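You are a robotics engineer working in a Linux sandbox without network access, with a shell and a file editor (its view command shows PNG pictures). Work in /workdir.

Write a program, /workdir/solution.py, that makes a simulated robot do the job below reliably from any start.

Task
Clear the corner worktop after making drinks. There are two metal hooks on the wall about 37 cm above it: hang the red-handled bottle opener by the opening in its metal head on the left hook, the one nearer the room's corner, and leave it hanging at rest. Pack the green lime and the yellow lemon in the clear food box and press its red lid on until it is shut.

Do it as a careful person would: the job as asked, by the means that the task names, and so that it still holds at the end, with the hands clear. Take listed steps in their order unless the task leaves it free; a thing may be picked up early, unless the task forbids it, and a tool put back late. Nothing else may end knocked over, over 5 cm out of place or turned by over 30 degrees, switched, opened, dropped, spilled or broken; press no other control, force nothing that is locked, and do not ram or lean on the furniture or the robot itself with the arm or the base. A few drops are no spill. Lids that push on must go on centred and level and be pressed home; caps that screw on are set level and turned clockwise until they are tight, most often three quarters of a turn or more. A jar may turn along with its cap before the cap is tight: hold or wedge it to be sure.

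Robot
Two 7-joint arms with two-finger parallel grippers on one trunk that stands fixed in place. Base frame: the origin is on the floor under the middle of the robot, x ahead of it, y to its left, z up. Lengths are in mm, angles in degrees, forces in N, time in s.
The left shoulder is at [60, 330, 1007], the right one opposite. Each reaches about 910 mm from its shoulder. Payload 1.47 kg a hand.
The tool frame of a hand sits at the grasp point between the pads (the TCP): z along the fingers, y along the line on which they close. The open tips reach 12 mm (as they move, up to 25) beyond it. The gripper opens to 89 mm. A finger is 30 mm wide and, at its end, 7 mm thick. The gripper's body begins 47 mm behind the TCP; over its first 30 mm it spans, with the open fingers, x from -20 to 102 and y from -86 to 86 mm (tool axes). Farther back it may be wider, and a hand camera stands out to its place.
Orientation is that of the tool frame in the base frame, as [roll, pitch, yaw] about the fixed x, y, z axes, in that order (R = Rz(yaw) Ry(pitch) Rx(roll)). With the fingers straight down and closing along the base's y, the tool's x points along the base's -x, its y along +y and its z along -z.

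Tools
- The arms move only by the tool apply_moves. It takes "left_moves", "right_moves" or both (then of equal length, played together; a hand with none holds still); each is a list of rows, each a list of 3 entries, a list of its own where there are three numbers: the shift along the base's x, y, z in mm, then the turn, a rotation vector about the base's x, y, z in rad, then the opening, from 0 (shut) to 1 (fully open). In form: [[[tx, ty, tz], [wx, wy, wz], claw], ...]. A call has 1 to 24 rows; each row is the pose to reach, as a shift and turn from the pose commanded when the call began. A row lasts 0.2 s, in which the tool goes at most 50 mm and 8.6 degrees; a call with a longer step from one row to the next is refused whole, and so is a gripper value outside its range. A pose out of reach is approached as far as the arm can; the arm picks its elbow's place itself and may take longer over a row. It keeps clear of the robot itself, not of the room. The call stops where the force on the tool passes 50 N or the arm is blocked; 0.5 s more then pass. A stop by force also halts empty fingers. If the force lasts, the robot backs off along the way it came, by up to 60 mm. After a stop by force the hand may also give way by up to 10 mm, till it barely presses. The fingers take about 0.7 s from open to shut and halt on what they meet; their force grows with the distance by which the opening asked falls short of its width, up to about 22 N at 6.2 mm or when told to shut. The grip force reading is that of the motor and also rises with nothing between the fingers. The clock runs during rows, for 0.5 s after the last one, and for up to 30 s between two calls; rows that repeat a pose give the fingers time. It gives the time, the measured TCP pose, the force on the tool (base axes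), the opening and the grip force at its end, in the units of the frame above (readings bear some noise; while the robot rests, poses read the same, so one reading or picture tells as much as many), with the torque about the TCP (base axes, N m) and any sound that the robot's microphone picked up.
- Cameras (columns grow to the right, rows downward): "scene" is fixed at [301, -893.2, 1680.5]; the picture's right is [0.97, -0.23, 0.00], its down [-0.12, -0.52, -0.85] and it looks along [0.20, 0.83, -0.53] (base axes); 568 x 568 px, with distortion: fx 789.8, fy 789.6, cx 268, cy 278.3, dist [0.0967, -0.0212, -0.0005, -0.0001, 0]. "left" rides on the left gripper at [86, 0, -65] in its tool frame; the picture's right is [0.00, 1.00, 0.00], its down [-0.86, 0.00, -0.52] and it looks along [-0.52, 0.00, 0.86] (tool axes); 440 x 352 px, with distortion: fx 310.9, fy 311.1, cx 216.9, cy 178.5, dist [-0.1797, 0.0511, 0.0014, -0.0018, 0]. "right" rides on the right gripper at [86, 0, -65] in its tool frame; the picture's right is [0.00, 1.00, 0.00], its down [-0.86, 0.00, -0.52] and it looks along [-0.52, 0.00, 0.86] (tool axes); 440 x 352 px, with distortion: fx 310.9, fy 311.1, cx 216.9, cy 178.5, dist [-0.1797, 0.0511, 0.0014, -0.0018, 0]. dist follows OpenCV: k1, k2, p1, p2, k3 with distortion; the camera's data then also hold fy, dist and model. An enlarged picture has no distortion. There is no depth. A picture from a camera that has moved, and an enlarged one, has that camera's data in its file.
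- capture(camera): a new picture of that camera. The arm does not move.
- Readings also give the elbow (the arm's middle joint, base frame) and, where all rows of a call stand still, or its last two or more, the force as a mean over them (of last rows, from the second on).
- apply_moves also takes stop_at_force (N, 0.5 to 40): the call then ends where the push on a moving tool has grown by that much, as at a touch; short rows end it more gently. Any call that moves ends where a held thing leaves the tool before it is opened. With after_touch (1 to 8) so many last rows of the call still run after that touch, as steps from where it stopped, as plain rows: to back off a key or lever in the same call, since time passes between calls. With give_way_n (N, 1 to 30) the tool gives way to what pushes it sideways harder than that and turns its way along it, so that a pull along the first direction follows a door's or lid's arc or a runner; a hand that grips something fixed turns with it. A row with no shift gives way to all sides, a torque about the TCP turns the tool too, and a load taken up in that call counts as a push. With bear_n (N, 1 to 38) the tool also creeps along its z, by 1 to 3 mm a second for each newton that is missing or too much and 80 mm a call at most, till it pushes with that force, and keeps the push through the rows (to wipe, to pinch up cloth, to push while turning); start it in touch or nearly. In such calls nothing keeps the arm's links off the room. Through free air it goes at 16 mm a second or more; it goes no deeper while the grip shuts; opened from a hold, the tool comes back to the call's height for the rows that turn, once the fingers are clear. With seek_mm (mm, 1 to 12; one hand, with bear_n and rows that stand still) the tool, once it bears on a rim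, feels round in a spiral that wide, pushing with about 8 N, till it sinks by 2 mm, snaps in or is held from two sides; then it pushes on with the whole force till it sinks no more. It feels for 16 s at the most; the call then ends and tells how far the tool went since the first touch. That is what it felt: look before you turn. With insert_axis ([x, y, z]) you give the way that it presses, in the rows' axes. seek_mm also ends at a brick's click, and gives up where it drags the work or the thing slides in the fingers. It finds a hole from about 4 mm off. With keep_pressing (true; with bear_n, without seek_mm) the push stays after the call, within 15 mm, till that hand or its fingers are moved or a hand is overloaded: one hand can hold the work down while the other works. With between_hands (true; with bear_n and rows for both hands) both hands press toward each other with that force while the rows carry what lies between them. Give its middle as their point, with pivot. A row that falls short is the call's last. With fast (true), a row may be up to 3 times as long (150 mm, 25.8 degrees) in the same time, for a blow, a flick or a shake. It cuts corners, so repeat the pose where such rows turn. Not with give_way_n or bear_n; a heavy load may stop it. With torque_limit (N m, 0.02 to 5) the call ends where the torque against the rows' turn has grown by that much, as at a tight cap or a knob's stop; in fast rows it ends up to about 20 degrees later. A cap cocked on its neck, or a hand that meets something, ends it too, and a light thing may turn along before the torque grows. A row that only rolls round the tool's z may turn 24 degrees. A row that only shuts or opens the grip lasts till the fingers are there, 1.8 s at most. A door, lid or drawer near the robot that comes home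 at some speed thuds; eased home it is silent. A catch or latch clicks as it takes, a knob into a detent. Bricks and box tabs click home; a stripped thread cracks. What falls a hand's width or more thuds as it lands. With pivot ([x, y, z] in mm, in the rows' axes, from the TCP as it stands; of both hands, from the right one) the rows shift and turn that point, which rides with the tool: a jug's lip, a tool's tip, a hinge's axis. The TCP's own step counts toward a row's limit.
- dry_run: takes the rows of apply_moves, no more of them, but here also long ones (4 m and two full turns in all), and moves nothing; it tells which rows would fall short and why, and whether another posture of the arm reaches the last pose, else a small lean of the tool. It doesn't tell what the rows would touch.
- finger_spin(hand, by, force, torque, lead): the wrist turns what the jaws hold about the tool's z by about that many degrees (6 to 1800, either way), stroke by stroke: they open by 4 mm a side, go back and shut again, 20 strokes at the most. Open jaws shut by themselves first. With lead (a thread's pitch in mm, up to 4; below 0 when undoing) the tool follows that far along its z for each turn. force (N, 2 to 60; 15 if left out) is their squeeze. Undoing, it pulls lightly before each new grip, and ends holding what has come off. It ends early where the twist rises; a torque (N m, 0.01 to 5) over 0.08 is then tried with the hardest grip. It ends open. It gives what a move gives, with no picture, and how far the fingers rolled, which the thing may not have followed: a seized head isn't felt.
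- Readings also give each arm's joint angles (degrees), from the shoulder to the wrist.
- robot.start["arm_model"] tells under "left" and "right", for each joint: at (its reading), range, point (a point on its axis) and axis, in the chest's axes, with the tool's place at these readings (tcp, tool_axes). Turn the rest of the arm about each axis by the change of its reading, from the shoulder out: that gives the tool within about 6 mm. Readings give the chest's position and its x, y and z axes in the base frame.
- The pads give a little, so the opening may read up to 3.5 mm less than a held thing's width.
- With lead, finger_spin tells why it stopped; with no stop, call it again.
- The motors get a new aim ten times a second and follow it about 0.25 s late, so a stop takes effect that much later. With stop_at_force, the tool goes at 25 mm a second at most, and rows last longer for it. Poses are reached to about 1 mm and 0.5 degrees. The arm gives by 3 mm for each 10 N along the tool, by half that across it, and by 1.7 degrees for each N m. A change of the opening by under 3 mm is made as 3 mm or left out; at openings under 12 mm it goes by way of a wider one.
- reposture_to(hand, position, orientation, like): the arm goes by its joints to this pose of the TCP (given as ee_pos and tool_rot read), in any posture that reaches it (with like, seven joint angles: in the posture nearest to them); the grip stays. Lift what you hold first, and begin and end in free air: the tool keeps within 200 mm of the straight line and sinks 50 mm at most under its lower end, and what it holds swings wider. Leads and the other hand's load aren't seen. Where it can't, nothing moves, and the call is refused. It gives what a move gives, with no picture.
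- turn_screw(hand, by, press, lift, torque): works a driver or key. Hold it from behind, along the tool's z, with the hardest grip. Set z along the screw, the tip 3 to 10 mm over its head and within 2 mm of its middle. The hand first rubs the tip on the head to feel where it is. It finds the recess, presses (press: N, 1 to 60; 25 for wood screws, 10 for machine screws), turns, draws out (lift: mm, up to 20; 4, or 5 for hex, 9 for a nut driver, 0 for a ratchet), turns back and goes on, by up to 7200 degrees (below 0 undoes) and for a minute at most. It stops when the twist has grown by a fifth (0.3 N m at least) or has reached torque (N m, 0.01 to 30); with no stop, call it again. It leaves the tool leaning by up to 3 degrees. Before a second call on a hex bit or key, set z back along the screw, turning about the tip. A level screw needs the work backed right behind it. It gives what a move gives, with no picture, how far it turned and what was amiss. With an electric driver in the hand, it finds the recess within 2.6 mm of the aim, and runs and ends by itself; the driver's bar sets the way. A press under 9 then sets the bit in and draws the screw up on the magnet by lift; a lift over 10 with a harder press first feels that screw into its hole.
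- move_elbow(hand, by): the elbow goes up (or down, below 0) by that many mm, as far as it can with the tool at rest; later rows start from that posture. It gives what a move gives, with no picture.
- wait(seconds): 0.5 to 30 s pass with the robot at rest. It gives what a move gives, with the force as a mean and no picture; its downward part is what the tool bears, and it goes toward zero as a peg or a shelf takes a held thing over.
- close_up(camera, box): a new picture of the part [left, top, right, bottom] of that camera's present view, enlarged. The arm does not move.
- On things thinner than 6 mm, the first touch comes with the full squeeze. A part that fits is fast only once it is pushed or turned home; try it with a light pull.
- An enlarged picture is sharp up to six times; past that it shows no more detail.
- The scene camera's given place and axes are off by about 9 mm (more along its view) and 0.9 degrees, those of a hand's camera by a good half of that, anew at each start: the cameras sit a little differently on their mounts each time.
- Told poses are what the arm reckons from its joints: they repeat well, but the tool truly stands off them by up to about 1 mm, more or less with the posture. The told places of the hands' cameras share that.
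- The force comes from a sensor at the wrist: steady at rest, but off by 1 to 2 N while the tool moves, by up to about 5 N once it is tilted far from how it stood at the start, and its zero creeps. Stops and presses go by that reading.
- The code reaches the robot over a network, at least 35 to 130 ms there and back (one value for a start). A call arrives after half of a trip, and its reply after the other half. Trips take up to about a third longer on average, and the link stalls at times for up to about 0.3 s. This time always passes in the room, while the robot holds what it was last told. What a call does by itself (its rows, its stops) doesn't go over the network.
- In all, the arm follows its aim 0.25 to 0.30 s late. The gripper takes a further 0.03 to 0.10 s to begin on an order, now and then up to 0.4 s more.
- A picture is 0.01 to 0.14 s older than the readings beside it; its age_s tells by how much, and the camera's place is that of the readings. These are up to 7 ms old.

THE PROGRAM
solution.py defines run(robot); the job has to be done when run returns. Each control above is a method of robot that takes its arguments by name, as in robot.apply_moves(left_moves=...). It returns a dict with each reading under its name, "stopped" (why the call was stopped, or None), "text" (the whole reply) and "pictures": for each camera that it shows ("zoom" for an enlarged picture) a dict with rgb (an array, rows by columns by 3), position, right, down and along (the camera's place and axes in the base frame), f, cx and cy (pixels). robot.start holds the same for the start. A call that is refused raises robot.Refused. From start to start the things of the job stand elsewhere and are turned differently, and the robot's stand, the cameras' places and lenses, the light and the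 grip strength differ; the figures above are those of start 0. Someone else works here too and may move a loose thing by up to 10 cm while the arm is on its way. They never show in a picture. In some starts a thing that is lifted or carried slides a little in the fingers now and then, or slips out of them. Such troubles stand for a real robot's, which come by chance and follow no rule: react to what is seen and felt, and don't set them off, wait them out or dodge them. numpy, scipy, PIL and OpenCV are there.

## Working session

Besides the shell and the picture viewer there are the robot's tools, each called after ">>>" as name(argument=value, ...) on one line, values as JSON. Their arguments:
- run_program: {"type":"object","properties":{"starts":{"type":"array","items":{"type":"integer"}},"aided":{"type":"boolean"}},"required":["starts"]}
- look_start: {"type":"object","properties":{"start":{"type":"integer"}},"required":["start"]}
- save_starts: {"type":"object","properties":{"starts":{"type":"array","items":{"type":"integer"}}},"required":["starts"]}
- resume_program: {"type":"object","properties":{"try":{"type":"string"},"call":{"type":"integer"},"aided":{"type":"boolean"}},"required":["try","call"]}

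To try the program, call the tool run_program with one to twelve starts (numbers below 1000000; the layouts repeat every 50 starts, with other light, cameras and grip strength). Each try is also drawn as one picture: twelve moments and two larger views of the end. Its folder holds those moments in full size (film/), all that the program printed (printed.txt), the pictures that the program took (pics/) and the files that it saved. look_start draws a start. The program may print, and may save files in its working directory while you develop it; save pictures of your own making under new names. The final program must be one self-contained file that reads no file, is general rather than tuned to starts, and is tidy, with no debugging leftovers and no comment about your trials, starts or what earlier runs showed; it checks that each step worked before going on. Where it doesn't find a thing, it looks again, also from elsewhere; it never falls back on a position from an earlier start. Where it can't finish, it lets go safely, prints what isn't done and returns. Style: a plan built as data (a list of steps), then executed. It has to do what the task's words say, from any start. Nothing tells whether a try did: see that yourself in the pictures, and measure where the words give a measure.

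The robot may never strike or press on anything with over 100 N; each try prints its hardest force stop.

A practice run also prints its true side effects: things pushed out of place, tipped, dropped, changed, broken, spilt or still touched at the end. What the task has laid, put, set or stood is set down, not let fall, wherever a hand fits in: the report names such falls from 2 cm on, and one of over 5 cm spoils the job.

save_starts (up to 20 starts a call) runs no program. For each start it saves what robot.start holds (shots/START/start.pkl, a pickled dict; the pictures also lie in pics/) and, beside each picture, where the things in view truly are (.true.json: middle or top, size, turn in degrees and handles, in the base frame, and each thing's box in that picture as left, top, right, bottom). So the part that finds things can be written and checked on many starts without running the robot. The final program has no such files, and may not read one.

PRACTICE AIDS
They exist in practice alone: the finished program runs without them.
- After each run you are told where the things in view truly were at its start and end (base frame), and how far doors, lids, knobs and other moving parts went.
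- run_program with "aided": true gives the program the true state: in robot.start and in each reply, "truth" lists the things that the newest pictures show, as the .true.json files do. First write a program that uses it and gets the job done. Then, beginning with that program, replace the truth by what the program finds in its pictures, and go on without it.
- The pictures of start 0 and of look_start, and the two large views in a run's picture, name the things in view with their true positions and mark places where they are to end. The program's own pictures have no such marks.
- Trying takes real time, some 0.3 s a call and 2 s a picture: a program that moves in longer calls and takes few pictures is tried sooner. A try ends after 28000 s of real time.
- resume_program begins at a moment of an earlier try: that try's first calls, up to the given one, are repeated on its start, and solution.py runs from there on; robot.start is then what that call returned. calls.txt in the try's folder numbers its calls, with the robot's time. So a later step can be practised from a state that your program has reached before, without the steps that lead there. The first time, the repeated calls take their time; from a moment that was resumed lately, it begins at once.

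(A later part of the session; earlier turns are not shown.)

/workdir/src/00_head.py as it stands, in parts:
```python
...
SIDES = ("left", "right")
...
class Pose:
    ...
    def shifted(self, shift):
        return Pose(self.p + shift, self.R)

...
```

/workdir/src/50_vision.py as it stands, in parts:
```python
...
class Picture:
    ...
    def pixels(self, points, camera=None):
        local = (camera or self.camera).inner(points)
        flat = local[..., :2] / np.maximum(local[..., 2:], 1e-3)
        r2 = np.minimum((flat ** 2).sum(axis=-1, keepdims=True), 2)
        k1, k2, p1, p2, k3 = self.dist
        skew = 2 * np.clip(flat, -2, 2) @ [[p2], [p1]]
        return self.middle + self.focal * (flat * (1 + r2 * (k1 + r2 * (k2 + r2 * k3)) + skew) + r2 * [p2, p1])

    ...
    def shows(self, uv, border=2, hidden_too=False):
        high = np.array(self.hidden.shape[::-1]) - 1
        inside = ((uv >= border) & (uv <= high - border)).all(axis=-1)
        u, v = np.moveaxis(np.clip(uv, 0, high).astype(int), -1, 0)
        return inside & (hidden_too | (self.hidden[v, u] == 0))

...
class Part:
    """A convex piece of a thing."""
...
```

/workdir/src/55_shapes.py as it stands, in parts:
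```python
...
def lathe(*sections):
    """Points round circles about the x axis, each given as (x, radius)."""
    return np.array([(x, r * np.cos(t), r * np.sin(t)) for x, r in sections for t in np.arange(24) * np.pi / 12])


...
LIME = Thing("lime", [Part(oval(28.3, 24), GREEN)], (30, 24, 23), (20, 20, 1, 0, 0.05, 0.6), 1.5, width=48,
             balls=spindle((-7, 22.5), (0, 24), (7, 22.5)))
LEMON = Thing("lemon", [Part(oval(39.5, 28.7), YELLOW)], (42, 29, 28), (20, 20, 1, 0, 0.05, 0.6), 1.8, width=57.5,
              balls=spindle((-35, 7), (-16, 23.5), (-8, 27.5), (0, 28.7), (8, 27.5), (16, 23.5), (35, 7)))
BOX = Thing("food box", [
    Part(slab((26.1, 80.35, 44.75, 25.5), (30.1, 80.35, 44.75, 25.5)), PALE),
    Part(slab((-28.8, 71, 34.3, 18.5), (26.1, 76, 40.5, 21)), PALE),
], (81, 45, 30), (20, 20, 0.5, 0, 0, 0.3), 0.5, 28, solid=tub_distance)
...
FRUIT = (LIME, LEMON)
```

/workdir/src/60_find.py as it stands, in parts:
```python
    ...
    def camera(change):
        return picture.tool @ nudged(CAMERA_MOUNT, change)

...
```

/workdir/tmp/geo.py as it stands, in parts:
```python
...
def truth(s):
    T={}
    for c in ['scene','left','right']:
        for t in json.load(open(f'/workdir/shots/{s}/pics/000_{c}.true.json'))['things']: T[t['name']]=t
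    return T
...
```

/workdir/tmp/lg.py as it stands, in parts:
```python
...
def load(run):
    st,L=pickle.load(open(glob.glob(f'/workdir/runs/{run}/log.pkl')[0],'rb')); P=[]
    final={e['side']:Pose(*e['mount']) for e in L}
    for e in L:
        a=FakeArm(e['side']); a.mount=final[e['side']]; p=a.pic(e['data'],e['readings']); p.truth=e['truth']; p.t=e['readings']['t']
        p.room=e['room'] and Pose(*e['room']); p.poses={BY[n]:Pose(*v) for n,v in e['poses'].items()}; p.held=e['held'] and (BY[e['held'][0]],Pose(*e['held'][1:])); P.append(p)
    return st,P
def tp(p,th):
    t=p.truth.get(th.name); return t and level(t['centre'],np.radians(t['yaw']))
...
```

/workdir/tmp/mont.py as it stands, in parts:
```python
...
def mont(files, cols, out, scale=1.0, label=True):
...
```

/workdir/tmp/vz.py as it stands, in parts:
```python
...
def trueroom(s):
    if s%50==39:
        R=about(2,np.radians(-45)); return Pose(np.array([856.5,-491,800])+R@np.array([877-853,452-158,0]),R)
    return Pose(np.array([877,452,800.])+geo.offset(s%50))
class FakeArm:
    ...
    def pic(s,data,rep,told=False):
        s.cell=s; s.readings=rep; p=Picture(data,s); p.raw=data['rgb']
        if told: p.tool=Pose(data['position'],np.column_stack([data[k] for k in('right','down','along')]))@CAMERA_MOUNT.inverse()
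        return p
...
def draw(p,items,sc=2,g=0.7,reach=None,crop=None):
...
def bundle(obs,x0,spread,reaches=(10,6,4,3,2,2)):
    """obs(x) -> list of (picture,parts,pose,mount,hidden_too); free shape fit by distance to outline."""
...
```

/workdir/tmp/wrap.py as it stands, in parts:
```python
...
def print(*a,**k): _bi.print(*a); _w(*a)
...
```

```bash
cd /workdir && ls runs/026_start13 runs/026_start0; find runs/026_start13 -name dev.txt; cat $(find runs/026_start13 -name dev.txt) | cut -c1-190 | head -150
```

```text
runs/026_start0:
calls.txt
film
film.png
log.pkl
pics
printed.txt
solution.py

runs/026_start13:
calls.txt
film
film.png
log.pkl
pics
printed.txt
solution.py
```

```bash
cd /workdir && cut -c1-170 runs/026_start13/printed.txt | head -170
```

```text
   0.0 STEP find the corner (real 0s)
   0.0    room [781.1 567.3 800. ] 0.47
   0.0 STEP ready the right arm (real 0s)
   mount 0.90 [-0.6 -0.3  1. ]
  20.4       crept [ 0.2 -0.2 -0.2]
  36.7    room [779.6 553.7 800. ] 0.60
  36.7 STEP ready the left arm (real 25s)
  48.0       crept [-0.1 -0.2  0.3]
   mount 1.00 [-10.7  -8.    8.1]
  61.0    room [781.9 552.7 800. ] -0.03
  61.0 STEP look the worktop over (real 42s)
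  61.0     #3 food box seen 0.96/1.00 [525.3 241.4 830.3]  err [-0.7  1.4  0.3] 1°
  61.0     #3 lid seen 0.94/1.00 [410.7 -28.  813.3]  err [1.7 2.  0.3] -1°
  61.0     #3 bottle opener seen 0.91/1.00 [689.5 383.8 811. ]  err [-1.5 -0.2 -1. ] 3°
  61.0     #3 lime seen 1.00/1.00 [384.6 467.1 822.8]  err [-0.4 -0.9 -0.2] 1°
  61.0     #3 lemon seen 0.95/1.00 [698.4 114.2 828.3]  err [0.4 2.2 0.3] 1°
  61.0 STEP find the left hook (real 43s)
  81.4       crept [ 0.  -0.3 -0.2]
  92.8    hook [ 771.9  255.  1222. ] [  -9.8 -297.7  422. ]
  92.8 STEP hang the bottle opener (real 65s)
  92.8   grasp bottle opener ('left', [0.24, -0.02, -0.97], 43.5) 2.3s
 110.7     #7 bottle opener seen 0.93/0.86 [689.7 379.  811.7] moved 5 err [-1.3 -5.  -0.3] 1°
 115.5       crept [0.2 0.  0.5]
 115.5     #8 bottle opener NOT SEEN 0.49/0.33 [572.1 379.5 810.6] moved 118 err [-45.9 -29.5  -1.4] 180°
 126.6     #9 food box seen 1.00/0.39 [527.6 240.  830. ] moved 3 err [ 1.6 -0.   0. ] 0°
 126.6     #9 lid NOT SEEN 0.26/0.84 [602.4 444.4 813. ] moved 510 
 126.6     #9 lime NOT SEEN 0.00/0.00 [384.6 467.1 823. ] moved 0 err [-0.4 -0.9  0. ] 1°
 126.6     #9 lemon NOT SEEN 1.00/0.11 [697.5 114.2 828. ] moved 1 err [-0.5  2.2 -0. ] -2°
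 126.6     #9 bottle opener seen 0.86/1.00 [618.6 408.  811.1]  err [ 0.6 -1.  -0.9] -1°
 126.6   grasp bottle opener ('left', [0.17, 0.23, -0.96], 43.5) 4.6s
 136.3       crept [-0.5  0.2 -0.4]
 136.3     #10 lime seen 0.96/0.52 [387.4 465.4 822.7] moved 3 err [ 2.4 -2.6 -0.3] -25°
 136.3     #10 bottle opener seen 0.83/1.00 [616.8 407.  811.3] moved 2 err [-1.2 -2.  -0.7] -1°
 141.2       crept [-0.1  0.  -0.3]
 141.2     #11 bottle opener seen 0.88/0.88 [615.3 405.9 808.7] moved 3 err [-2.7 -3.1 -3.3] -1°
 151.9       crept [ 0.   0.1 -0.5]
 151.9     #12 in hand 0.83 [14.3 -0.1 23.5] [163.   -3.3  22.9] w 22.4 err [-3.5 -3.7  0.5] -1°
 160.4     #13 in hand 0.61 [12.6  0.5 27.4] [164.1  -4.4  18.2] w 22.4 err [-4.5 -0.2 -5.3] -1°
 169.7    feel left 1.3 [-0.6  1.2 -0. ] [ 666.   250.9 1187.1] [-0.3 -0.1 -1.2]
 182.3    feel left 2.9 [-0.2  0.1  2.8] [ 716.7  249.8 1091.5] [-0.1  0.5 -0.6]
 190.5       crept [ 0.4 -0.2  0.5]
 193.0 STEP pack the lime (real 149s)
 193.0   grasp lime ('left', [-0.44, 0.23, -0.87], 70) 3.0s
 217.8     #17 lime seen 0.99/1.00 [385.  465.8 822.4] moved 2 err [ 0.  -2.2 -0.6] -5°
 222.4     #18 lime seen 0.90/1.00 [385.7 465.  822.6] moved 1 err [ 0.7 -3.  -0.4] -4°
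 225.6   grasp lime ('left', [-0.49, 0.06, -0.87], 70) 1.9s
 230.8     #19 lime seen 0.96/1.00 [386.  464.4 824.8] moved 2 err [ 1.  -3.6  1.8] -3°
 234.2    feel left 1.3 [-0.2  0.9 -0.9] [423.8 463.6 880.2] [-0.4  0.  -0.3]
 235.3       crept [-0.3  0.  -0.1]
 235.3     #20 lime seen 0.93/1.00 [386.2 464.4 823.3] moved 1 err [ 1.2 -3.6  0.3] -2°
 240.3    feel left 1.4 [1.1 0.  0.9] [397.4 464.4 839.1] [ 0.5 -1.   2.6]
 245.5       crept [ 0.   0.1 -0.3]
 245.5     #21 in hand 0.54 [-2.9  0.1 24.2] [  -0.7 -166.8  -44.9] w 44.5 err [-2.1  0.2 -4.7] -6°
 251.0       crept [-0.1 -0.4 -0.2]
 251.0     #22 in hand 0.54 [-3.2  0.4 24.1] [  -3.8 -172.4  -46.2] w 44.5 err [ 0.7 -1.2 -5.5] -10°
 251.0     #22 food box seen 1.00/0.45 [526.  238.7 829.8] moved 2 err [-0.  -1.3 -0.2] -0°
 253.7       crept [0.1 0.2 0.4]
 253.7     #23 in hand 0.59 [-3.4  0.3 23.6] [ -1.2 171.7  45.9] w 44.5 err [ 1.4 -0.7 -4.9] -11°
 253.7     #23 food box seen 1.00/0.44 [525.8 238.3 829.7] moved 1 err [-0.2 -1.7 -0.3] -0°
 263.8    feel left 1.2 [ 0.3 -0.1  1.1] [559.6 256.3 846.7] [-0.5 -0.3 -0.2]
 272.3     #24 food box seen 1.00/0.93 [528.5 240.  830.6] moved 3 err [-0.5 -1.   0.6] -1°
 272.3     #24 lime seen 0.99/1.00 [563.6 253.6 826.2] moved 7 err [-0.4 -2.4 -0.8] -9°
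 272.3 STEP pack the lemon (real 218s)
 272.3   grasp lemon ('left', [0.21, 0.01, -0.98], 79.5) 1.0s
 283.1       crept [ 0.7 -0.6 -0.2]
 283.1     #25 lemon seen 0.93/1.00 [699.5 109.8 829.1] moved 5 err [ 1.5 -2.2  1.1] -2°
 287.8       crept [ 0.1  0.  -0.4]
 287.8     #26 lemon seen 0.91/1.00 [699.7 109.9 827.9] moved 0 err [ 1.7 -2.1 -0.1] -2°
 298.2       crept [-0.1  0.  -0.5]
 298.2     #27 in hand 0.60 [-4.1  1.  18.1] [  4.8 169.2  -0.2] w 54.1 err [ 7.6 -0.9 -6.3] 1°
 309.7       crept [ 0.3 -0.1  0. ]
 309.7     #28 in hand 0.74 [-3.7  0.5 19.2] [ -3.3 165.8  -1.1] w 54.1 err [-6.6  0.8 -7.3] -4°
 309.7     #28 food box seen 1.00/0.43 [528.8 240.2 830. ] moved 0 err [-0.2 -0.8 -0. ] -1°
 312.7       crept [-0.4 -0.1  0.3]
 312.7     #29 in hand 0.74 [-4.3  0.7 20.6] [ -4.4 159.8  -1. ] w 54.1 err [-6.9  0.7 -8. ] -6°
 312.7     #29 food box seen 1.00/0.58 [529.2 239.8 829.9] moved 1 err [ 0.2 -1.2 -0.1] -1°
 312.7     #29 lime seen 1.00/1.00 [563.8 253.6 826.4] moved 1 err [-0.2 -2.4 -0.6] -8°
 320.5    feel left 25.9 [-0.3  0.1 25.9] [499.8 221.6 874.7] [ 0.2 -0.3 -2. ]
Setback: the left arm finds no free way.
 334.6    feel left 7.2 [0.3 0.1 7.2] [585.7  96.5 844. ] [ 0.3 -0.8 -0.8]
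 347.1       crept [ 0.2 -0.5  0. ]
 347.1     #30 food box seen 1.00/0.94 [528.3 239.  830.5] moved 1 err [-0.7 -2.   0.5] -0°
 347.1     #30 lemon seen 0.98/0.83 [586.3  77.4 827.6] moved 17 err [-3.7  2.4 -1.4] 3°
 347.1   grasp lemon ('left', [0.0, 0.0, -1.0], 79.5) 1.3s
 369.9     #31 lemon seen 0.73/1.00 [586.9  76.  827.9] moved 1 err [-3.1  1.  -1.1] 4°
 374.9       crept [-0.2  0.2 -0.4]
 374.9     #32 lemon seen 0.66/1.00 [586.4  76.2 827.9] moved 0 err [-3.6  1.2 -1.1] 5°
 386.4       crept [-0.1 -0.5 -0.3]
 386.4     #33 in hand 0.75 [-3.6  0.3 17.4] [178.9  -0.6  17.4] w 52.0 err [-0.2  0.8 -6.9] 4°
 397.8       crept [0.1 0.3 0. ]
 397.8     #34 in hand 0.74 [-3.8  0.5 17.3] [178.9  -0.1  17. ] w 52.0 err [-1.3 -2.6 -6.2] 4°
 397.8     #34 food box seen 1.00/0.43 [528.5 239.6 830.1] moved 1 err [-0.5 -1.4  0.1] 0°
 400.7       crept [-0.4  0.1 -0.5]
 400.7     #35 in hand 0.74 [-4.1  0.6 17.7] [178.8   0.3  17.9] w 52.0 err [-1.4 -2.3 -6.1] 4°
 400.7     #35 food box seen 1.00/0.55 [529.1 239.1 830. ] moved 1 err [ 0.1 -1.9  0. ] -0°
 400.7     #35 lime seen 1.00/1.00 [563.6 253.3 826.6] moved 1 err [ 0.6 -2.7 -0.4] -9°
 410.8    feel left 2.5 [-0.3 -0.2  2.5] [499.7 220.4 847.3] [ 0.5 -1.  -0.7]
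 424.5       crept [-0.3 -0.2 -0.3]
 424.5     #36 food box seen 1.00/0.84 [523.1 234.1 830.5] moved 8 err [-0.9 -0.9  0.5] 0°
 424.5     #36 lemon seen 0.93/1.00 [499.4 220.2 834.6] moved 6 err [ 1.4 -2.8 -1.4] 3°
 424.5     #36 lime seen 0.99/1.00 [558.6 248.8 825.9] moved 7 err [ 0.6 -2.2 -1.1] -8°
 424.5 STEP put the lid on (real 349s)
 424.5   grasp lid ('left', [0.04, -0.03, -1.0], 34) 0.2s
 436.8       crept [-0.4 -0.2  0.9]
 436.8     #37 lid seen 0.85/0.95 [408.6 -31.3 814.9] moved 4 err [-0.4 -1.3  1.9] -0°
 441.5     #38 lid seen 0.97/0.90 [408.1 -31.7 813.9] moved 1 err [-0.9 -1.7  0.9] -0°
 448.1    feel left 5.6 [-0.2 -0.7  5.6] [418.1 -75.  843.6] [-0.1 -0.7 -0.4]
 453.4       crept [-0.1  0.1 -0.4]
 453.4     #39 in hand 0.94 [-11.6 -42.1  30.5] [-179.7    0.    -0.7] w 12.0 err [-0.6 -2.1 -0.6] -0°
 457.6    ! apply_moves stopped in row 7 (left hand): the held thing left the tool; the commanded pose is now the measured one None
Setback: the lid slipped out of the hand.
 472.6       crept [-0.4 -0.9 -0.2]
 472.6     #41 food box NOT SEEN 0.54/0.73 [522.9 235.1 830.3] moved 1 err [-1.1  0.1  0.3] 0°
 472.6     #41 lime seen 0.92/0.26 [558.5 249.2 827. ] moved 0 err [ 0.5 -1.8 -0. ] -8°
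 472.6     #41 lid NOT SEEN 0.46/0.91 [466.7 178.1 812.4]  err [ 32.7 -16.9 -36.6] 2°
 491.9     #42 food box NOT SEEN 0.44/0.70 [516.  233.3 830.3] moved 7 err [-8.  -1.7  0.3] 1°
 491.9     #42 lime seen 0.86/0.45 [559.2 250.4 827. ] moved 1 err [ 1.2 -0.6 -0. ] -8°
 491.9     #42 lid NOT SEEN 0.46/0.85 [429.6 179.8 813. ]  err [ -4.4 -15.2 -36. ] -8°
 498.1     #43 food box NOT SEEN 1.00/0.11 [523.  234.3 830. ] moved 0 err [-1.  -0.7  0. ] 0°
 498.1     #43 lime NOT SEEN 0.00/0.00 [559.2 250.4 827. ] moved 0 err [ 1.2 -0.6  0. ] -8°
 498.1     #43 lid NOT SEEN 0.00/0.00 [521.6 129.8 813. ]  err [ 87.6 -65.2 -36. ] 31°
 517.4     #44 food box NOT SEEN 0.56/0.44 [536.5 281.9 830. ] moved 50 err [12.5 46.9  0. ] -89°
 517.4     #44 lime seen 0.68/1.00 [556.4 248.8 826.7] moved 3 err [-1.6 -2.2 -0.3] -15°
 517.4     #44 lid NOT SEEN 0.40/0.80 [521.1 210.3 813.1]  err [ 87.1  15.3 -35.9] 89°
 529.1       crept [-0.3 -0.1 -0.2]
 529.1     #45 food box seen 0.99/0.48 [524.5 236.  830.3] moved 2 err [0.5 1.  0.3] -0°
 529.1     #45 lime seen 1.00/1.00 [559.2 249.3 826.3] moved 3 err [ 1.2 -1.7 -0.7] -10°
 529.1     #45 lid NOT SEEN 0.00/0.00 [781.9 552.7 813. ]  err [347.9 357.7 -36. ] 1°
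 535.0       crept [ 0.2  0.5 -0.2]
 535.0     #46 food box seen 1.00/0.48 [524.4 232.5 830. ] moved 3 err [ 0.4 -2.5  0. ] 0°
 535.0     #46 lime seen 1.00/1.00 [559.1 247.4 825.9] moved 2 err [ 1.1 -3.6 -1.1] -7°
 535.0     #46 lid NOT SEEN 0.00/0.00 [781.9 552.7 813. ]  err [347.9 357.7 -36. ] 1°
 547.0       crept [ 0.3 -0.1 -0.2]
 547.0     #47 food box NOT SEEN 0.49/0.68 [522.1 237.  830. ] moved 5 err [-1.9  2.  -0. ] 0°
 547.0     #47 lime NOT SEEN 0.50/1.00 [554.4 251.7 827. ] moved 6 err [-3.6  0.7  0. ] -9°
 547.0     #47 lid NOT SEEN 0.49/0.78 [486.5 163.  813.3]  err [ 52.5 -32.  -35.7] -11°
 557.7       crept [0.4 0.1 0.3]
 557.7     #48 food box NOT SEEN 0.39/0.70 [ 276.9 -135.3  830. ] moved 443 err [-247.1 -370.3    0. ] 62°
 557.7     #48 lime NOT SEEN 0.00/0.00 [559.1 247.4 827. ] moved 0 err [ 1.1 -3.6  0. ] -7°
 557.7     #48 lid NOT SEEN 0.00/0.00 [781.9 552.7 813. ]  err [347.9 357.7 -36. ] 1°
Setback: the lid is nowhere to be seen.
 564.9       crept [-0.1 -0.2  0.2]
 568.3     #50 food box seen 0.67/1.00 [523.  235.6 830.5] moved 3 err [-1.   0.6  0.5] 0°
 568.3     #50 lime seen 0.87/1.00 [558.5 250.4 826.1] moved 3 err [ 0.5 -0.6 -0.9] -8°
 568.3     #50 lid NOT SEEN 0.44/0.95 [465.4 184.  813.2]  err [ 31.4 -11.  -35.8] -5°
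 572.1       crept [ 0.4  0.1 -0.6]
 572.1     #51 food box seen 0.69/1.00 [522.6 236.7 830.7] moved 1 err [-1.4  1.7  0.7] 0°
 572.1     #51 lime seen 0.93/1.00 [558.1 250.8 826.5] moved 1 err [ 0.1 -0.2 -0.5] -6°
 572.1     #51 lid NOT SEEN 0.38/0.85 [451.6 172.  812.5]  err [ 17.6 -23.  -36.5] -16°
 578.7     #52 food box NOT SEEN 0.43/0.66 [523.3 233.2 830.1] moved 4 err [-0.7 -1.8  0.1] 0°
 578.7     #52 lime seen 0.77/0.75 [558.4 248.1 826.6] moved 3 err [ 0.4 -2.9 -0.4] -12°
 578.7     #52 lid NOT SEEN 0.48/0.76 [448.9 220.7 813. ]  err [ 14.9  25.7 -36. ] 15°
 584.8       crept [ 0.2 -0.1  0.3]
 584.8     #53 food box NOT SEEN 0.49/0.61 [521.7 237.6 830. ] moved 1 err [-2.3  2.6  0. ] 0°
 584.8     #53 lime seen 0.72/0.56 [564.9 255.4 827. ] moved 10 err [ 6.9  4.4 -0. ] 86°
 584.8     #53 lid NOT SEEN 0.30/1.00 [445.9 186.5 813. ]  err [ 11.9  -8.5 -36. ] -7°
 592.1       crept [-0.5 -0.3 -0.2]
 592.1     #54 food box seen 0.99/0.47 [524.5 236.6 830.3] moved 2 err [0.5 1.6 0.3] -0°
 592.1     #54 lime seen 1.00/1.00 [559.1 249.8 826.3] moved 8 err [ 1.1 -1.2 -0.7] -10°
 592.1     #54 lid NOT SEEN 0.00/0.00 [781.9 552.7 813. ]  err [347.9 357.7 -36. ] 1°
 597.9       crept [-0.3  0.1 -0.4]
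 597.9     #55 food box seen 1.00/0.48 [524.9 233.5 830.1] moved 3 err [ 0.9 -1.5  0.1] 0°
 597.9     #55 lime seen 1.00/1.00 [559.5 248.3 826. ] moved 2 err [ 1.5 -2.7 -1. ] -6°
 597.9     #55 lid NOT SEEN 0.00/0.00 [781.9 552.7 813. ]  err [347.9 357.7 -36. ] 1°
 608.4       crept [ 0.1  0.2 -0.3]
 608.4     #56 food box NOT SEEN 0.51/0.68 [522.1 236.9 830. ] moved 4 err [-1.9  1.9 -0. ] 0°
 608.4     #56 lime NOT SEEN 0.52/1.00 [554.6 251.6 826.9] moved 6 err [-3.4  0.6 -0.1] -3°
 608.4     #56 lid NOT SEEN 0.49/0.78 [487.1 162.7 813.3]  err [ 53.1 -32.3 -35.7] -11°
 619.0     #57 food box NOT SEEN 0.39/0.70 [ 276.6 -140.1  830. ] moved 449 err [-247.4 -375.1    0. ] 62°
 619.0     #57 lime NOT SEEN 0.00/0.00 [559.5 248.3 827. ] moved 0 err [ 1.5 -2.7  0. ] -6°
```

```bash
cd /workdir/tmp && cat > a1.py <<'E'
from lg import *
ims=[]
for run in ['025_start0','026_start0','026_start1','026_start7','026_start13']:
    st,P=load(run)
    for i,p in enumerate(P):
        for th in FRUIT:
            t=p.truth.get(th.name)
            if t and np.linalg.norm(p.camera.p-t['centre'])<200 and p.shows(p.pixels(np.array(t['centre'],float)),30,True): print(run,i,th.name,int(np.linalg.norm(p.camera.p-t['centre'])),p.held and p.held[0].name,{k:v for k,v in t.items() if k not in('name','box')})
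E
python a1.py | cut -c1-200 | awk 'NR%2==0' | head -50
```

```text
025_start0 74 lime 158 None {'centre': [480.0, 230.0, 823.0], 'size': [59.0, 48.0, 46.0], 'yaw': 0.0, 'tilt': 0, 'foot_top_z': [800.0, 846.0]}
025_start0 76 lime 119 lime {'centre': [589.0, 5.0, 941.0], 'size': [59.0, 48.0, 46.0], 'yaw': -14.0, 'tilt': 30, 'foot_top_z': [908.0, 974.0]}
025_start0 80 lemon 160 None {'centre': [798.0, -46.0, 828.0], 'size': [84.0, 58.0, 57.0], 'yaw': -97.0, 'tilt': 0, 'foot_top_z': [800.0, 857.0]}
025_start0 82 lemon 120 lemon {'centre': [595.0, 41.0, 953.0], 'size': [84.0, 58.0, 57.0], 'yaw': -17.0, 'tilt': 30, 'foot_top_z': [913.0, 993.0]}
025_start0 83 lemon 120 lemon {'centre': [542.0, 54.0, 925.0], 'size': [84.0, 58.0, 57.0], 'yaw': -17.0, 'tilt': 30, 'foot_top_z': [885.0, 966.0]}
026_start0 18 lime 166 None {'centre': [480.0, 230.0, 823.0], 'size': [59.0, 48.0, 46.0], 'yaw': 0.0, 'tilt': 0, 'foot_top_z': [800.0, 846.0]}
026_start0 20 lime 124 lime {'centre': [597.0, 65.0, 944.0], 'size': [59.0, 48.0, 46.0], 'yaw': -1.0, 'tilt': 30, 'foot_top_z': [911.0, 976.0]}
026_start0 28 lime 117 lime {'centre': [458.0, 172.0, 908.0], 'size': [59.0, 48.0, 46.0], 'yaw': -6.0, 'tilt': 0, 'foot_top_z': [884.0, 931.0]}
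026_start0 30 lime 117 lime {'centre': [502.0, 17.0, 918.0], 'size': [59.0, 48.0, 46.0], 'yaw': 77.0, 'tilt': 9, 'foot_top_z': [890.0, 946.0]}
026_start0 34 lemon 120 lemon {'centre': [798.0, -46.0, 913.0], 'size': [84.0, 58.0, 57.0], 'yaw': -97.0, 'tilt': 0, 'foot_top_z': [884.0, 941.0]}
026_start0 36 lime 199 lemon {'centre': [498.0, 12.0, 827.0], 'size': [59.0, 48.0, 46.0], 'yaw': 74.0, 'tilt': 0, 'foot_top_z': [804.0, 850.0]}
026_start0 42 lemon 171 lid {'centre': [548.0, 53.0, 833.0], 'size': [84.0, 58.0, 57.0], 'yaw': -21.0, 'tilt': 33, 'foot_top_z': [789.0, 877.0]}
026_start0 44 lemon 170 lid {'centre': [548.0, 53.0, 833.0], 'size': [84.0, 58.0, 57.0], 'yaw': -21.0, 'tilt': 32, 'foot_top_z': [789.0, 877.0]}
026_start0 46 lemon 171 lid {'centre': [548.0, 53.0, 833.0], 'size': [84.0, 58.0, 57.0], 'yaw': -21.0, 'tilt': 32, 'foot_top_z': [789.0, 877.0]}
026_start1 21 lime 154 None {'centre': [555.0, 146.0, 823.0], 'size': [59.0, 48.0, 46.0], 'yaw': -179.0, 'tilt': 0, 'foot_top_z': [800.0, 846.0]}
026_start1 23 lime 115 lime {'centre': [384.0, 35.0, 945.0], 'size': [59.0, 48.0, 46.0], 'yaw': -141.0, 'tilt': 0, 'foot_top_z': [922.0, 969.0]}
026_start1 27 lemon 150 None {'centre': [634.0, -48.0, 828.0], 'size': [84.0, 58.0, 57.0], 'yaw': -91.0, 'tilt': 25, 'foot_top_z': [783.0, 873.0]}
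026_start1 29 lemon 117 lemon {'centre': [513.0, 66.0, 953.0], 'size': [84.0, 58.0, 57.0], 'yaw': 39.0, 'tilt': 25, 'foot_top_z': [907.0, 999.0]}
026_start1 30 lemon 118 lemon {'centre': [479.0, 44.0, 925.0], 'size': [84.0, 58.0, 57.0], 'yaw': 40.0, 'tilt': 26, 'foot_top_z': [879.0, 972.0]}
026_start1 37 lemon 168 lid {'centre': [475.0, 40.0, 832.0], 'size': [84.0, 58.0, 57.0], 'yaw': 36.0, 'tilt': 25, 'foot_top_z': [787.0, 877.0]}
026_start1 39 lemon 168 lid {'centre': [474.0, 41.0, 832.0], 'size': [84.0, 58.0, 57.0], 'yaw': 36.0, 'tilt': 25, 'foot_top_z': [787.0, 877.0]}
026_start7 20 lime 115 lime {'centre': [656.0, 217.0, 908.0], 'size': [59.0, 48.0, 46.0], 'yaw': 96.0, 'tilt': 0, 'foot_top_z': [884.0, 931.0]}
026_start7 22 lime 115 lime {'centre': [445.0, 14.0, 918.0], 'size': [59.0, 48.0, 46.0], 'yaw': -34.0, 'tilt': 10, 'foot_top_z': [890.0, 946.0]}
026_start7 32 lemon 120 lemon {'centre': [765.0, -80.0, 912.0], 'size': [84.0, 58.0, 57.0], 'yaw': 179.0, 'tilt': 0, 'foot_top_z': [884.0, 941.0]}
026_start7 36 lemon 118 lemon {'centre': [557.0, 174.0, 912.0], 'size': [84.0, 58.0, 57.0], 'yaw': -178.0, 'tilt': 0, 'foot_top_z': [883.0, 941.0]}
026_start7 38 lime 190 lemon {'centre': [478.0, -38.0, 828.0], 'size': [59.0, 48.0, 46.0], 'yaw': 52.0, 'tilt': 146, 'foot_top_z': [788.0, 867.0]}
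026_start7 40 lime 174 None {'centre': [477.0, -39.0, 827.0], 'size': [59.0, 48.0, 46.0], 'yaw': 52.0, 'tilt': 145, 'foot_top_z': [788.0, 867.0]}
026_start7 41 lime 146 None {'centre': [477.0, -39.0, 827.0], 'size': [59.0, 48.0, 46.0], 'yaw': 52.0, 'tilt': 145, 'foot_top_z': [788.0, 867.0]}
026_start7 47 lemon 176 lid {'centre': [480.0, 28.0, 834.0], 'size': [84.0, 58.0, 57.0], 'yaw': -143.0, 'tilt': 20, 'foot_top_z': [789.0, 878.0]}
026_start13 18 lime 144 None {'centre': [385.0, 468.0, 823.0], 'size': [59.0, 48.0, 46.0], 'yaw': -93.0, 'tilt': 0, 'foot_top_z': [800.0, 846.0]}
026_start13 21 lime 109 lime {'centre': [385.0, 467.0, 907.0], 'size': [59.0, 48.0, 46.0], 'yaw': -93.0, 'tilt': 1, 'foot_top_z': [884.0, 931.0]}
026_start13 23 lime 109 lime {'centre': [559.0, 261.0, 919.0], 'size': [59.0, 48.0, 46.0], 'yaw': -100.0, 'tilt': 33, 'foot_top_z': [886.0, 952.0]}
026_start13 26 lemon 139 None {'centre': [698.0, 112.0, 828.0], 'size': [84.0, 58.0, 57.0], 'yaw': 2.0, 'tilt': 0, 'foot_top_z': [800.0, 857.0]}
026_start13 28 lemon 100 lemon {'centre': [461.0, 239.0, 955.0], 'size': [84.0, 58.0, 57.0], 'yaw': 159.0, 'tilt': 12, 'foot_top_z': [916.0, 993.0]}
026_start13 29 lemon 101 lemon {'centre': [503.0, 223.0, 925.0], 'size': [84.0, 58.0, 57.0], 'yaw': 160.0, 'tilt': 12, 'foot_top_z': [886.0, 964.0]}
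026_start13 32 lemon 140 None {'centre': [590.0, 75.0, 829.0], 'size': [84.0, 58.0, 57.0], 'yaw': 133.0, 'tilt': 27, 'foot_top_z': [785.0, 872.0]}
026_start13 34 lemon 104 lemon {'centre': [455.0, 240.0, 954.0], 'size': [84.0, 58.0, 57.0], 'yaw': -26.0, 'tilt': 32, 'foot_top_z': [903.0, 1004.0]}
026_start13 35 lemon 104 lemon {'centre': [497.0, 225.0, 924.0], 'size': [84.0, 58.0, 57.0], 'yaw': -26.0, 'tilt': 32, 'foot_top_z': [874.0, 975.0]}
```

```bash
cd /workdir/tmp && cat > a2.py <<'E'
from lg import *
R={r:load(r)[1] for r in ['025_start0','026_start0','026_start1','026_start7','026_start13']}
ims=[]
for r,i,th in [('025_start0',80,LEMON),('026_start13',26,LEMON),('026_start13',27,LEMON),('026_start0',34,LEMON),('025_start0',74,LIME),('026_start13',18,LIME),('026_start13',21,LIME),('026_start0',28,LIME),('026_start7',20,LIME)]:
    p=R[r][i]; ims.append(draw(p,[(th.parts,tp(p,th))],1,1.0))
mont(ims,3,'m1.png',1)
E
python a2.py
```

```text
(no output)
```

View /workdir/tmp/m1.png

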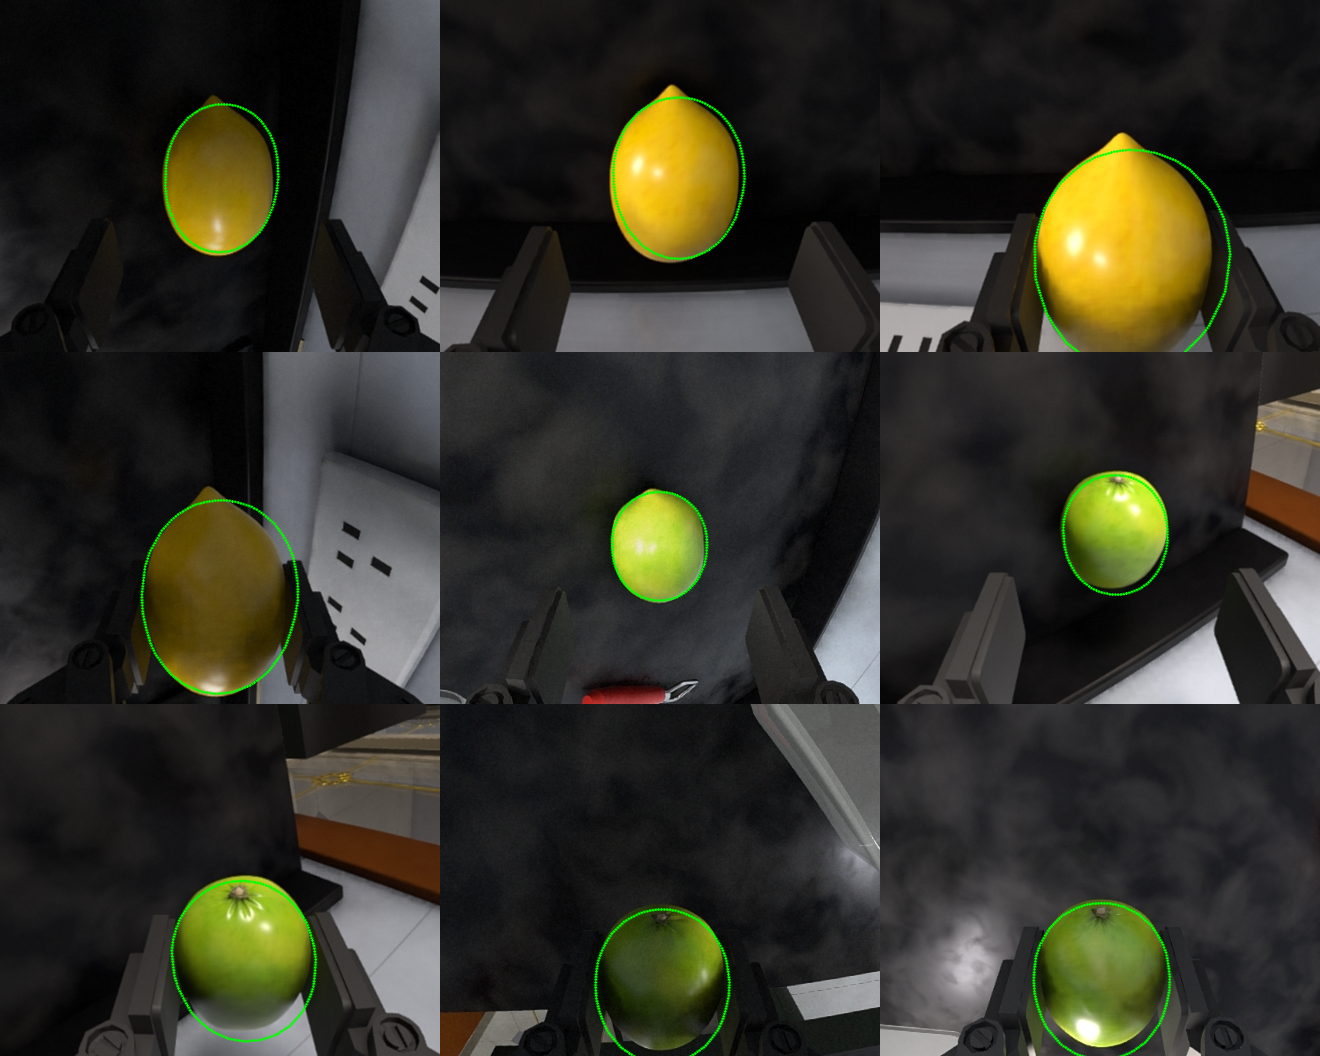

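```bash
cd /workdir/tmp && cat > a3.py <<'E'
from lg import *
R={r:load(r)[1] for r in ['025_start0','026_start0','026_start1','026_start7','026_start13']}
for th,xs,r0 in ((LEMON,[-39,-35,-28,-18,-6,6,18,28,35,41.5],[5,12,19,24.5,27,27,24.5,18,10,2]),(LIME,[-28.5,-26,-21,-13,-4,4,13,21,26,29],[4,9,15,20,23,23,20,15,9,2])):
    O=[]
    for r,P in R.items():
        for i,p in enumerate(P):
            t=p.truth.get(th.name)
            if t and t['tilt']<3 and np.linalg.norm(p.camera.p-t['centre'])<300 and p.shows(p.pixels(np.array(t['centre'],float)),30,True) and not (BOX in p.poses and np.linalg.norm(p.poses[BOX].p[:2]-t['centre'][:2])<70): O.append((r,i,p,tp(p,th),p.arm.mount))
    n=len(xs); print(th.name,len(O))
    def shape(x):
        X_=np.array(xs,float); X_[0]+=x[n]; X_[-1]+=x[n+1]
        from scipy.interpolate import PchipInterpolator as PI
        xx=np.interp(np.linspace(0,n-1,2*n-1),np.arange(n),X_)
        c=lathe(*zip(xx,PI(X_,x[:n])(xx)))*[1,1+x[n+2],1-x[n+2]]+[0,x[n+3],x[n+4]]
        return [Part(c,th.parts[0].look)]
    def obs(x):
        S=shape(x); return [(p,S,q.shifted(x[n+5+3*k:n+8+3*k]),m,False) for k,(r,i,p,q,m) in enumerate(O)]
    x=bundle(obs,r0+[0]*(5+3*len(O)),[2]*n+[2,2,0.03,2,2]+[0.35]*(3*len(O)),(10,6,4,3))
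    print(x[:n],np.round(x[n:n+5],3).tolist())
    if th is LEMON: ims=[]
    for k in range(0,len(O),max(len(O)//6,1))[:6]:
        p,S,q,m,_=obs(x)[k]; ims.append(draw(p,[(S,q)],1,1.0,crop=(300,300)))
mont(ims,4,'m1.png',1)
E
time python a3.py
```

```text
lemon 17
median miss [0.5 0.7 0.9 0.5 0.6 1.  0.7 0.8 0.4 0.6 0.5 0.7 0.6 1.  0.6 0.4 0.6]
[ 2.2 11.6 19.  25.1 28.9 29.9 28.2 24.2 17.7  4.7] [-3.921, -0.02, -0.029, -0.541, -2.137]
lime 29
median miss [0.1 0.3 0.2 0.3 0.5 0.5 0.5 0.7 0.5 0.6 0.4 0.5 0.4 0.6 0.6 0.3 0.3 0.5 0.4 0.7 0.6 0.4 0.3 0.6 0.3 0.5 0.3 0.6 0.3]
[ 3.7  9.9 15.6 20.6 23.  23.3 21.8 17.8 11.9  2.1] [-1.683, 0.331, 0.042, 0.003, -2.258]
real	0m27.986s
user	0m29.328s
sys	0m0.503s
```

View /workdir/tmp/m1.png

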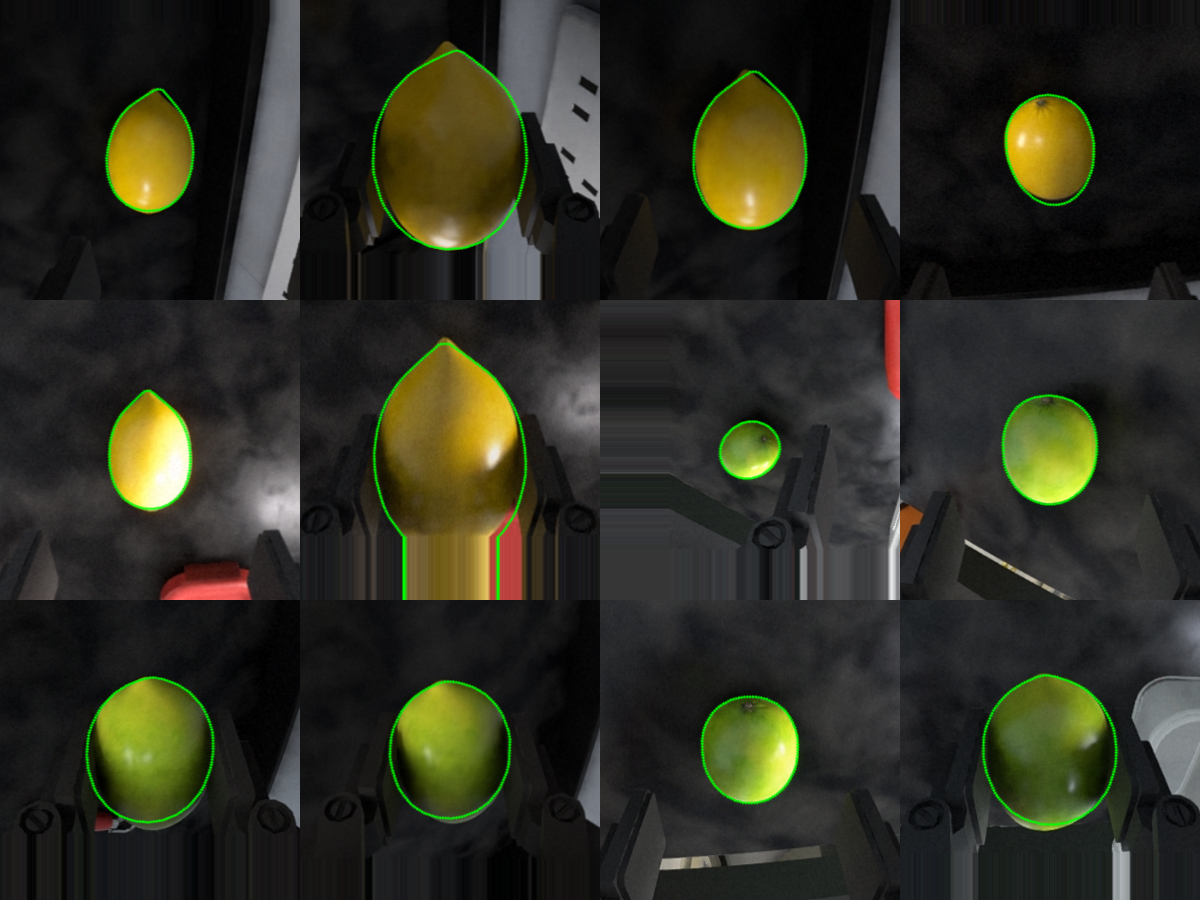

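```bash
cd /workdir/tmp && sed -i 's/\[2,2,0.03,2,2\]+\[0.35\]\*(3\*len(O))/[2,2,0.005,0,0]+[0.25]*(3*len(O))/' a3.py && python a3.py && cat > a4.py <<'E'
from lg import *
ims=[]
for s in list(range(0,52)):
    st=geo.load(s); T=geo.truth(s); room=trueroom(s)
    for side in SIDES:
        p=FakeArm(side).pic(st['pictures'][side],st,True)
        for th in FRUIT:
            t=T.get(th.name)
            if t and p.shows(p.pixels(np.array(t['centre'],float)),20):
                uv=p.pixels(np.array(t['centre'],float)); im=cv2.getRectSubPix(np.ascontiguousarray(p.raw),(40,40),tuple(uv.tolist())); ims.append((th.name,s,im))
ims.sort(key=lambda e:(e[0],e[2][14:26,14:26].mean())); print(len(ims))
mont([cv2.resize(im[...,::-1],None,fx=2,fy=2) for _,_,im in ims],16,'m1.png',1)
E
python a4.py
```

```text
lemon 17
median miss [0.6 1.  1.3 0.6 0.9 1.2 0.7 0.6 0.4 0.4 1.3 0.4 0.5 1.3 0.5 0.6 3.5]
[ 2.  11.3 19.1 25.1 28.  28.9 27.2 23.1 17.2  5. ] [-4.087, 0.058, -0.002, 0.0, 0.0]
lime 29
median miss [0.4 0.5 0.4 0.2 0.4 0.6 0.4 0.5 1.5 0.5 0.4 0.7 1.6 0.7 0.7 0.3 0.4 0.8 0.3 0.6 1.2 0.3 0.3 1.2 0.3 0.9 0.6 0.9 0.4]
[ 4.3  9.6 14.5 19.9 22.7 23.1 21.6 17.8 12.6  1.9] [-1.624, 0.906, 0.041, 0.0, 0.0]
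184
```

View /workdir/tmp/m1.png

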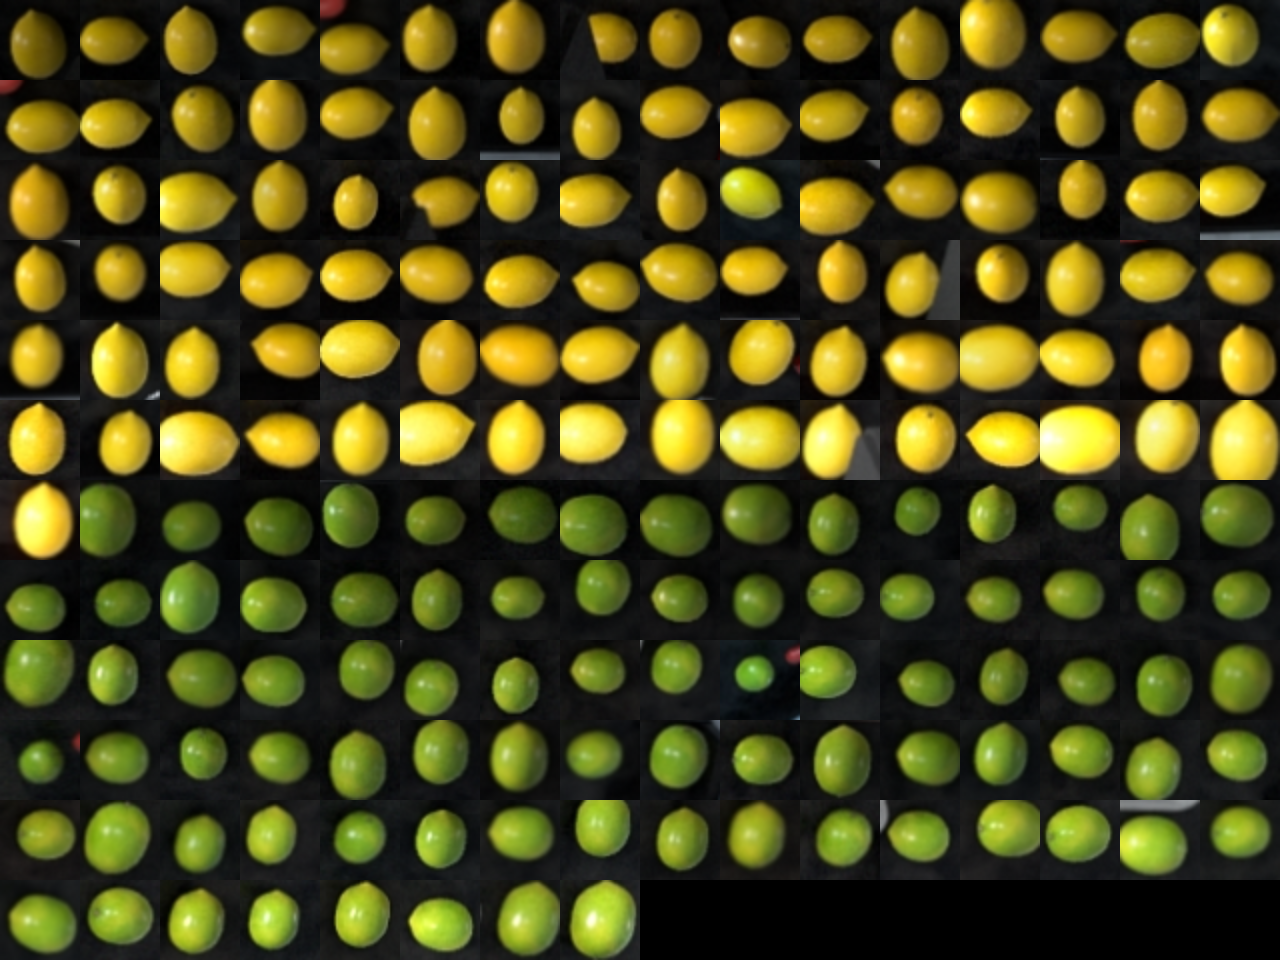

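```bash
cd /workdir && grep -v crept runs/026_start7/printed.txt | cut -c1-150 | sed -n '/pack the lemon/,/put the lid/p' | head -40; grep -n "" runs/026_start7/calls.txt | sed -n '1,3p'
```

```text
 267.7 STEP pack the lemon (real 206s)
 267.7   grasp lemon ('right', [0.2, -0.04, -0.98], 79.5) 1.5s
 289.1     #24 lemon seen 0.98/1.00 [760.6 -81.3 828.8] moved 1 err [-4.4 -0.3  0.8] -1°
 290.5    feel left 53.3 [-14.5   1.2  51.2] [751.8 -80.4 940.9] [0.2 0.3 0.3]
Setback: something is in the way above the lemon.
 299.1     #25 food box seen 1.00/1.00 [475.    6.5 829.7] moved 1 err [ 0.  -0.5 -0.3] 0°
 299.1     #25 lemon NOT SEEN 0.00/0.00 [760.6 -81.3 828.8] moved 0 err [-4.4 -0.3  0.8] -1°
 311.6     #26 food box NOT SEEN 1.00/0.05 [476.8   7.6 830. ] moved 2 err [ 1.8  0.6 -0. ] -1°
 311.6     #26 lid seen 0.81/0.53 [ 561.1 -129.4  814.3] moved 2 err [2.1 0.6 1.3] -0°
 311.6     #26 lime NOT SEEN 0.00/0.00 [479.5 -38.7 827. ] moved 0 err [ 1.5 -0.7 -1. ] 20°
 311.6     #26 lemon seen 0.97/1.00 [761.7 -80.8 827.7]  err [-3.3  0.2 -0.3] -1°
 311.6   grasp lemon ('right', [0.21, -0.01, -0.98], 79.5) 1.3s
 326.6     #27 lemon seen 0.99/1.00 [760.6 -81.3 828.9] moved 2 err [-4.4 -0.3  0.9] -0°
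 328.0    feel left 51.0 [-14.9   2.1  48.8] [751.5 -79.5 938.5] [ 0.3 -0.3  0.9]
Setback: something is in the way above the lemon.
 348.5     #28 food box seen 1.00/1.00 [475.2   6.2 829.9] moved 0 err [ 0.2 -0.8 -0.1] 0°
 348.5     #28 lemon NOT SEEN 0.00/0.00 [760.6 -81.3 828.9] moved 0 err [-4.4 -0.3  0.9] -0°
 354.0     #29 food box NOT SEEN 0.00/0.00 [475.2   6.2 830. ] moved 0 err [ 0.2 -0.8  0. ] 0°
 354.0     #29 lid seen 0.82/0.51 [ 561.2 -130.8  814.5] moved 1 err [ 2.2 -0.8  1.5] 0°
 354.0     #29 lime NOT SEEN 0.00/0.00 [479.5 -38.7 827. ] moved 0 err [ 1.5 -0.7 -1. ] 20°
 354.0     #29 lemon seen 0.92/1.00 [762.2 -81.7 827.6]  err [-2.8 -0.7 -0.4] -2°
 354.0   grasp lemon ('right', [0.21, -0.01, -0.98], 79.5) 1.3s
 361.8     #30 lemon seen 0.71/1.00 [762.3 -81.1 829. ] moved 1 err [-2.7 -0.1  1. ] -2°
 366.5     #31 lemon seen 0.82/1.00 [762.1 -81.2 828.5] moved 1 err [-2.9 -0.2  0.5] -2°
 376.9     #32 in hand 0.40 [ 0.3  0.4 12.2] [  0.1 168.3  -0.1] w 53.6 err [-2.8 -1.   0.1] -3°
Setback: the lemon does not sit in the hand as it should.
 391.2    feel left 12.2 [-0.6  0.8 12.2] [552.2 174.1 840.1] [0.6 0.6 1. ]
 403.8     #33 food box seen 1.00/1.00 [475.5   6.3 830. ] moved 0 err [ 0.5 -0.7  0. ] 0°
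 403.8     #33 lemon seen 0.93/0.41 [552.9 180.4 828.1] moved 7 err [-5.1  5.4  0.1] 42°
 403.8   grasp lemon ('left', [0.0, 0.0, -1.0], 79.5) 1.0s
 434.1     #34 lemon seen 0.64/1.00 [554.6 174.5 826.3] moved 6 err [-3.4 -0.5 -1.7] -0°
 439.1     #35 lemon seen 0.78/1.00 [554.1 174.2 828.4] moved 2 err [-3.9 -0.8  0.4] -2°
 449.6     #36 in hand 0.69 [-5.   0.2 18.3] [178.6   1.   21.6] w 52.9 err [-1.2  0.2 -7.4] -1°
 453.4     #37 in hand 0.77 [-5.3  0.3 18.8] [178.4   0.8  23.4] w 52.9 err [ 1.3  1.2 -8. ] -1°
 453.4     #37 food box seen 0.98/0.53 [474.9   7.4 829.3] moved 1 err [-0.1  0.4 -0.7] 0°
 453.4     #37 lime seen 0.80/0.49 [479.6 -38.  827. ] moved 1 err [ 1.6  0.  -1. ] 16°
 456.4     #38 in hand 0.81 [-5.6  0.2 19.1] [178.2   0.6  24.4] w 52.9 err [ 2.3  1.5 -8.9] -0°
 456.4     #38 food box seen 0.99/0.78 [475.1   7.1 828.9] moved 1 err [ 0.1  0.1 -1.1] 0°
 456.4     #38 lime seen 0.71/1.00 [480.6 -38.5 825.9] moved 1 err [ 2.6 -0.5 -2.1] 28°
 474.7     #39 food box seen 0.98/1.00 [473.2   6.3 829.5] moved 2 err [-0.8  0.3 -0.5] -0°
1:1 1.4 s apply_moves
2:2 3.6 s apply_moves
3:3 5.7 s apply_moves
```

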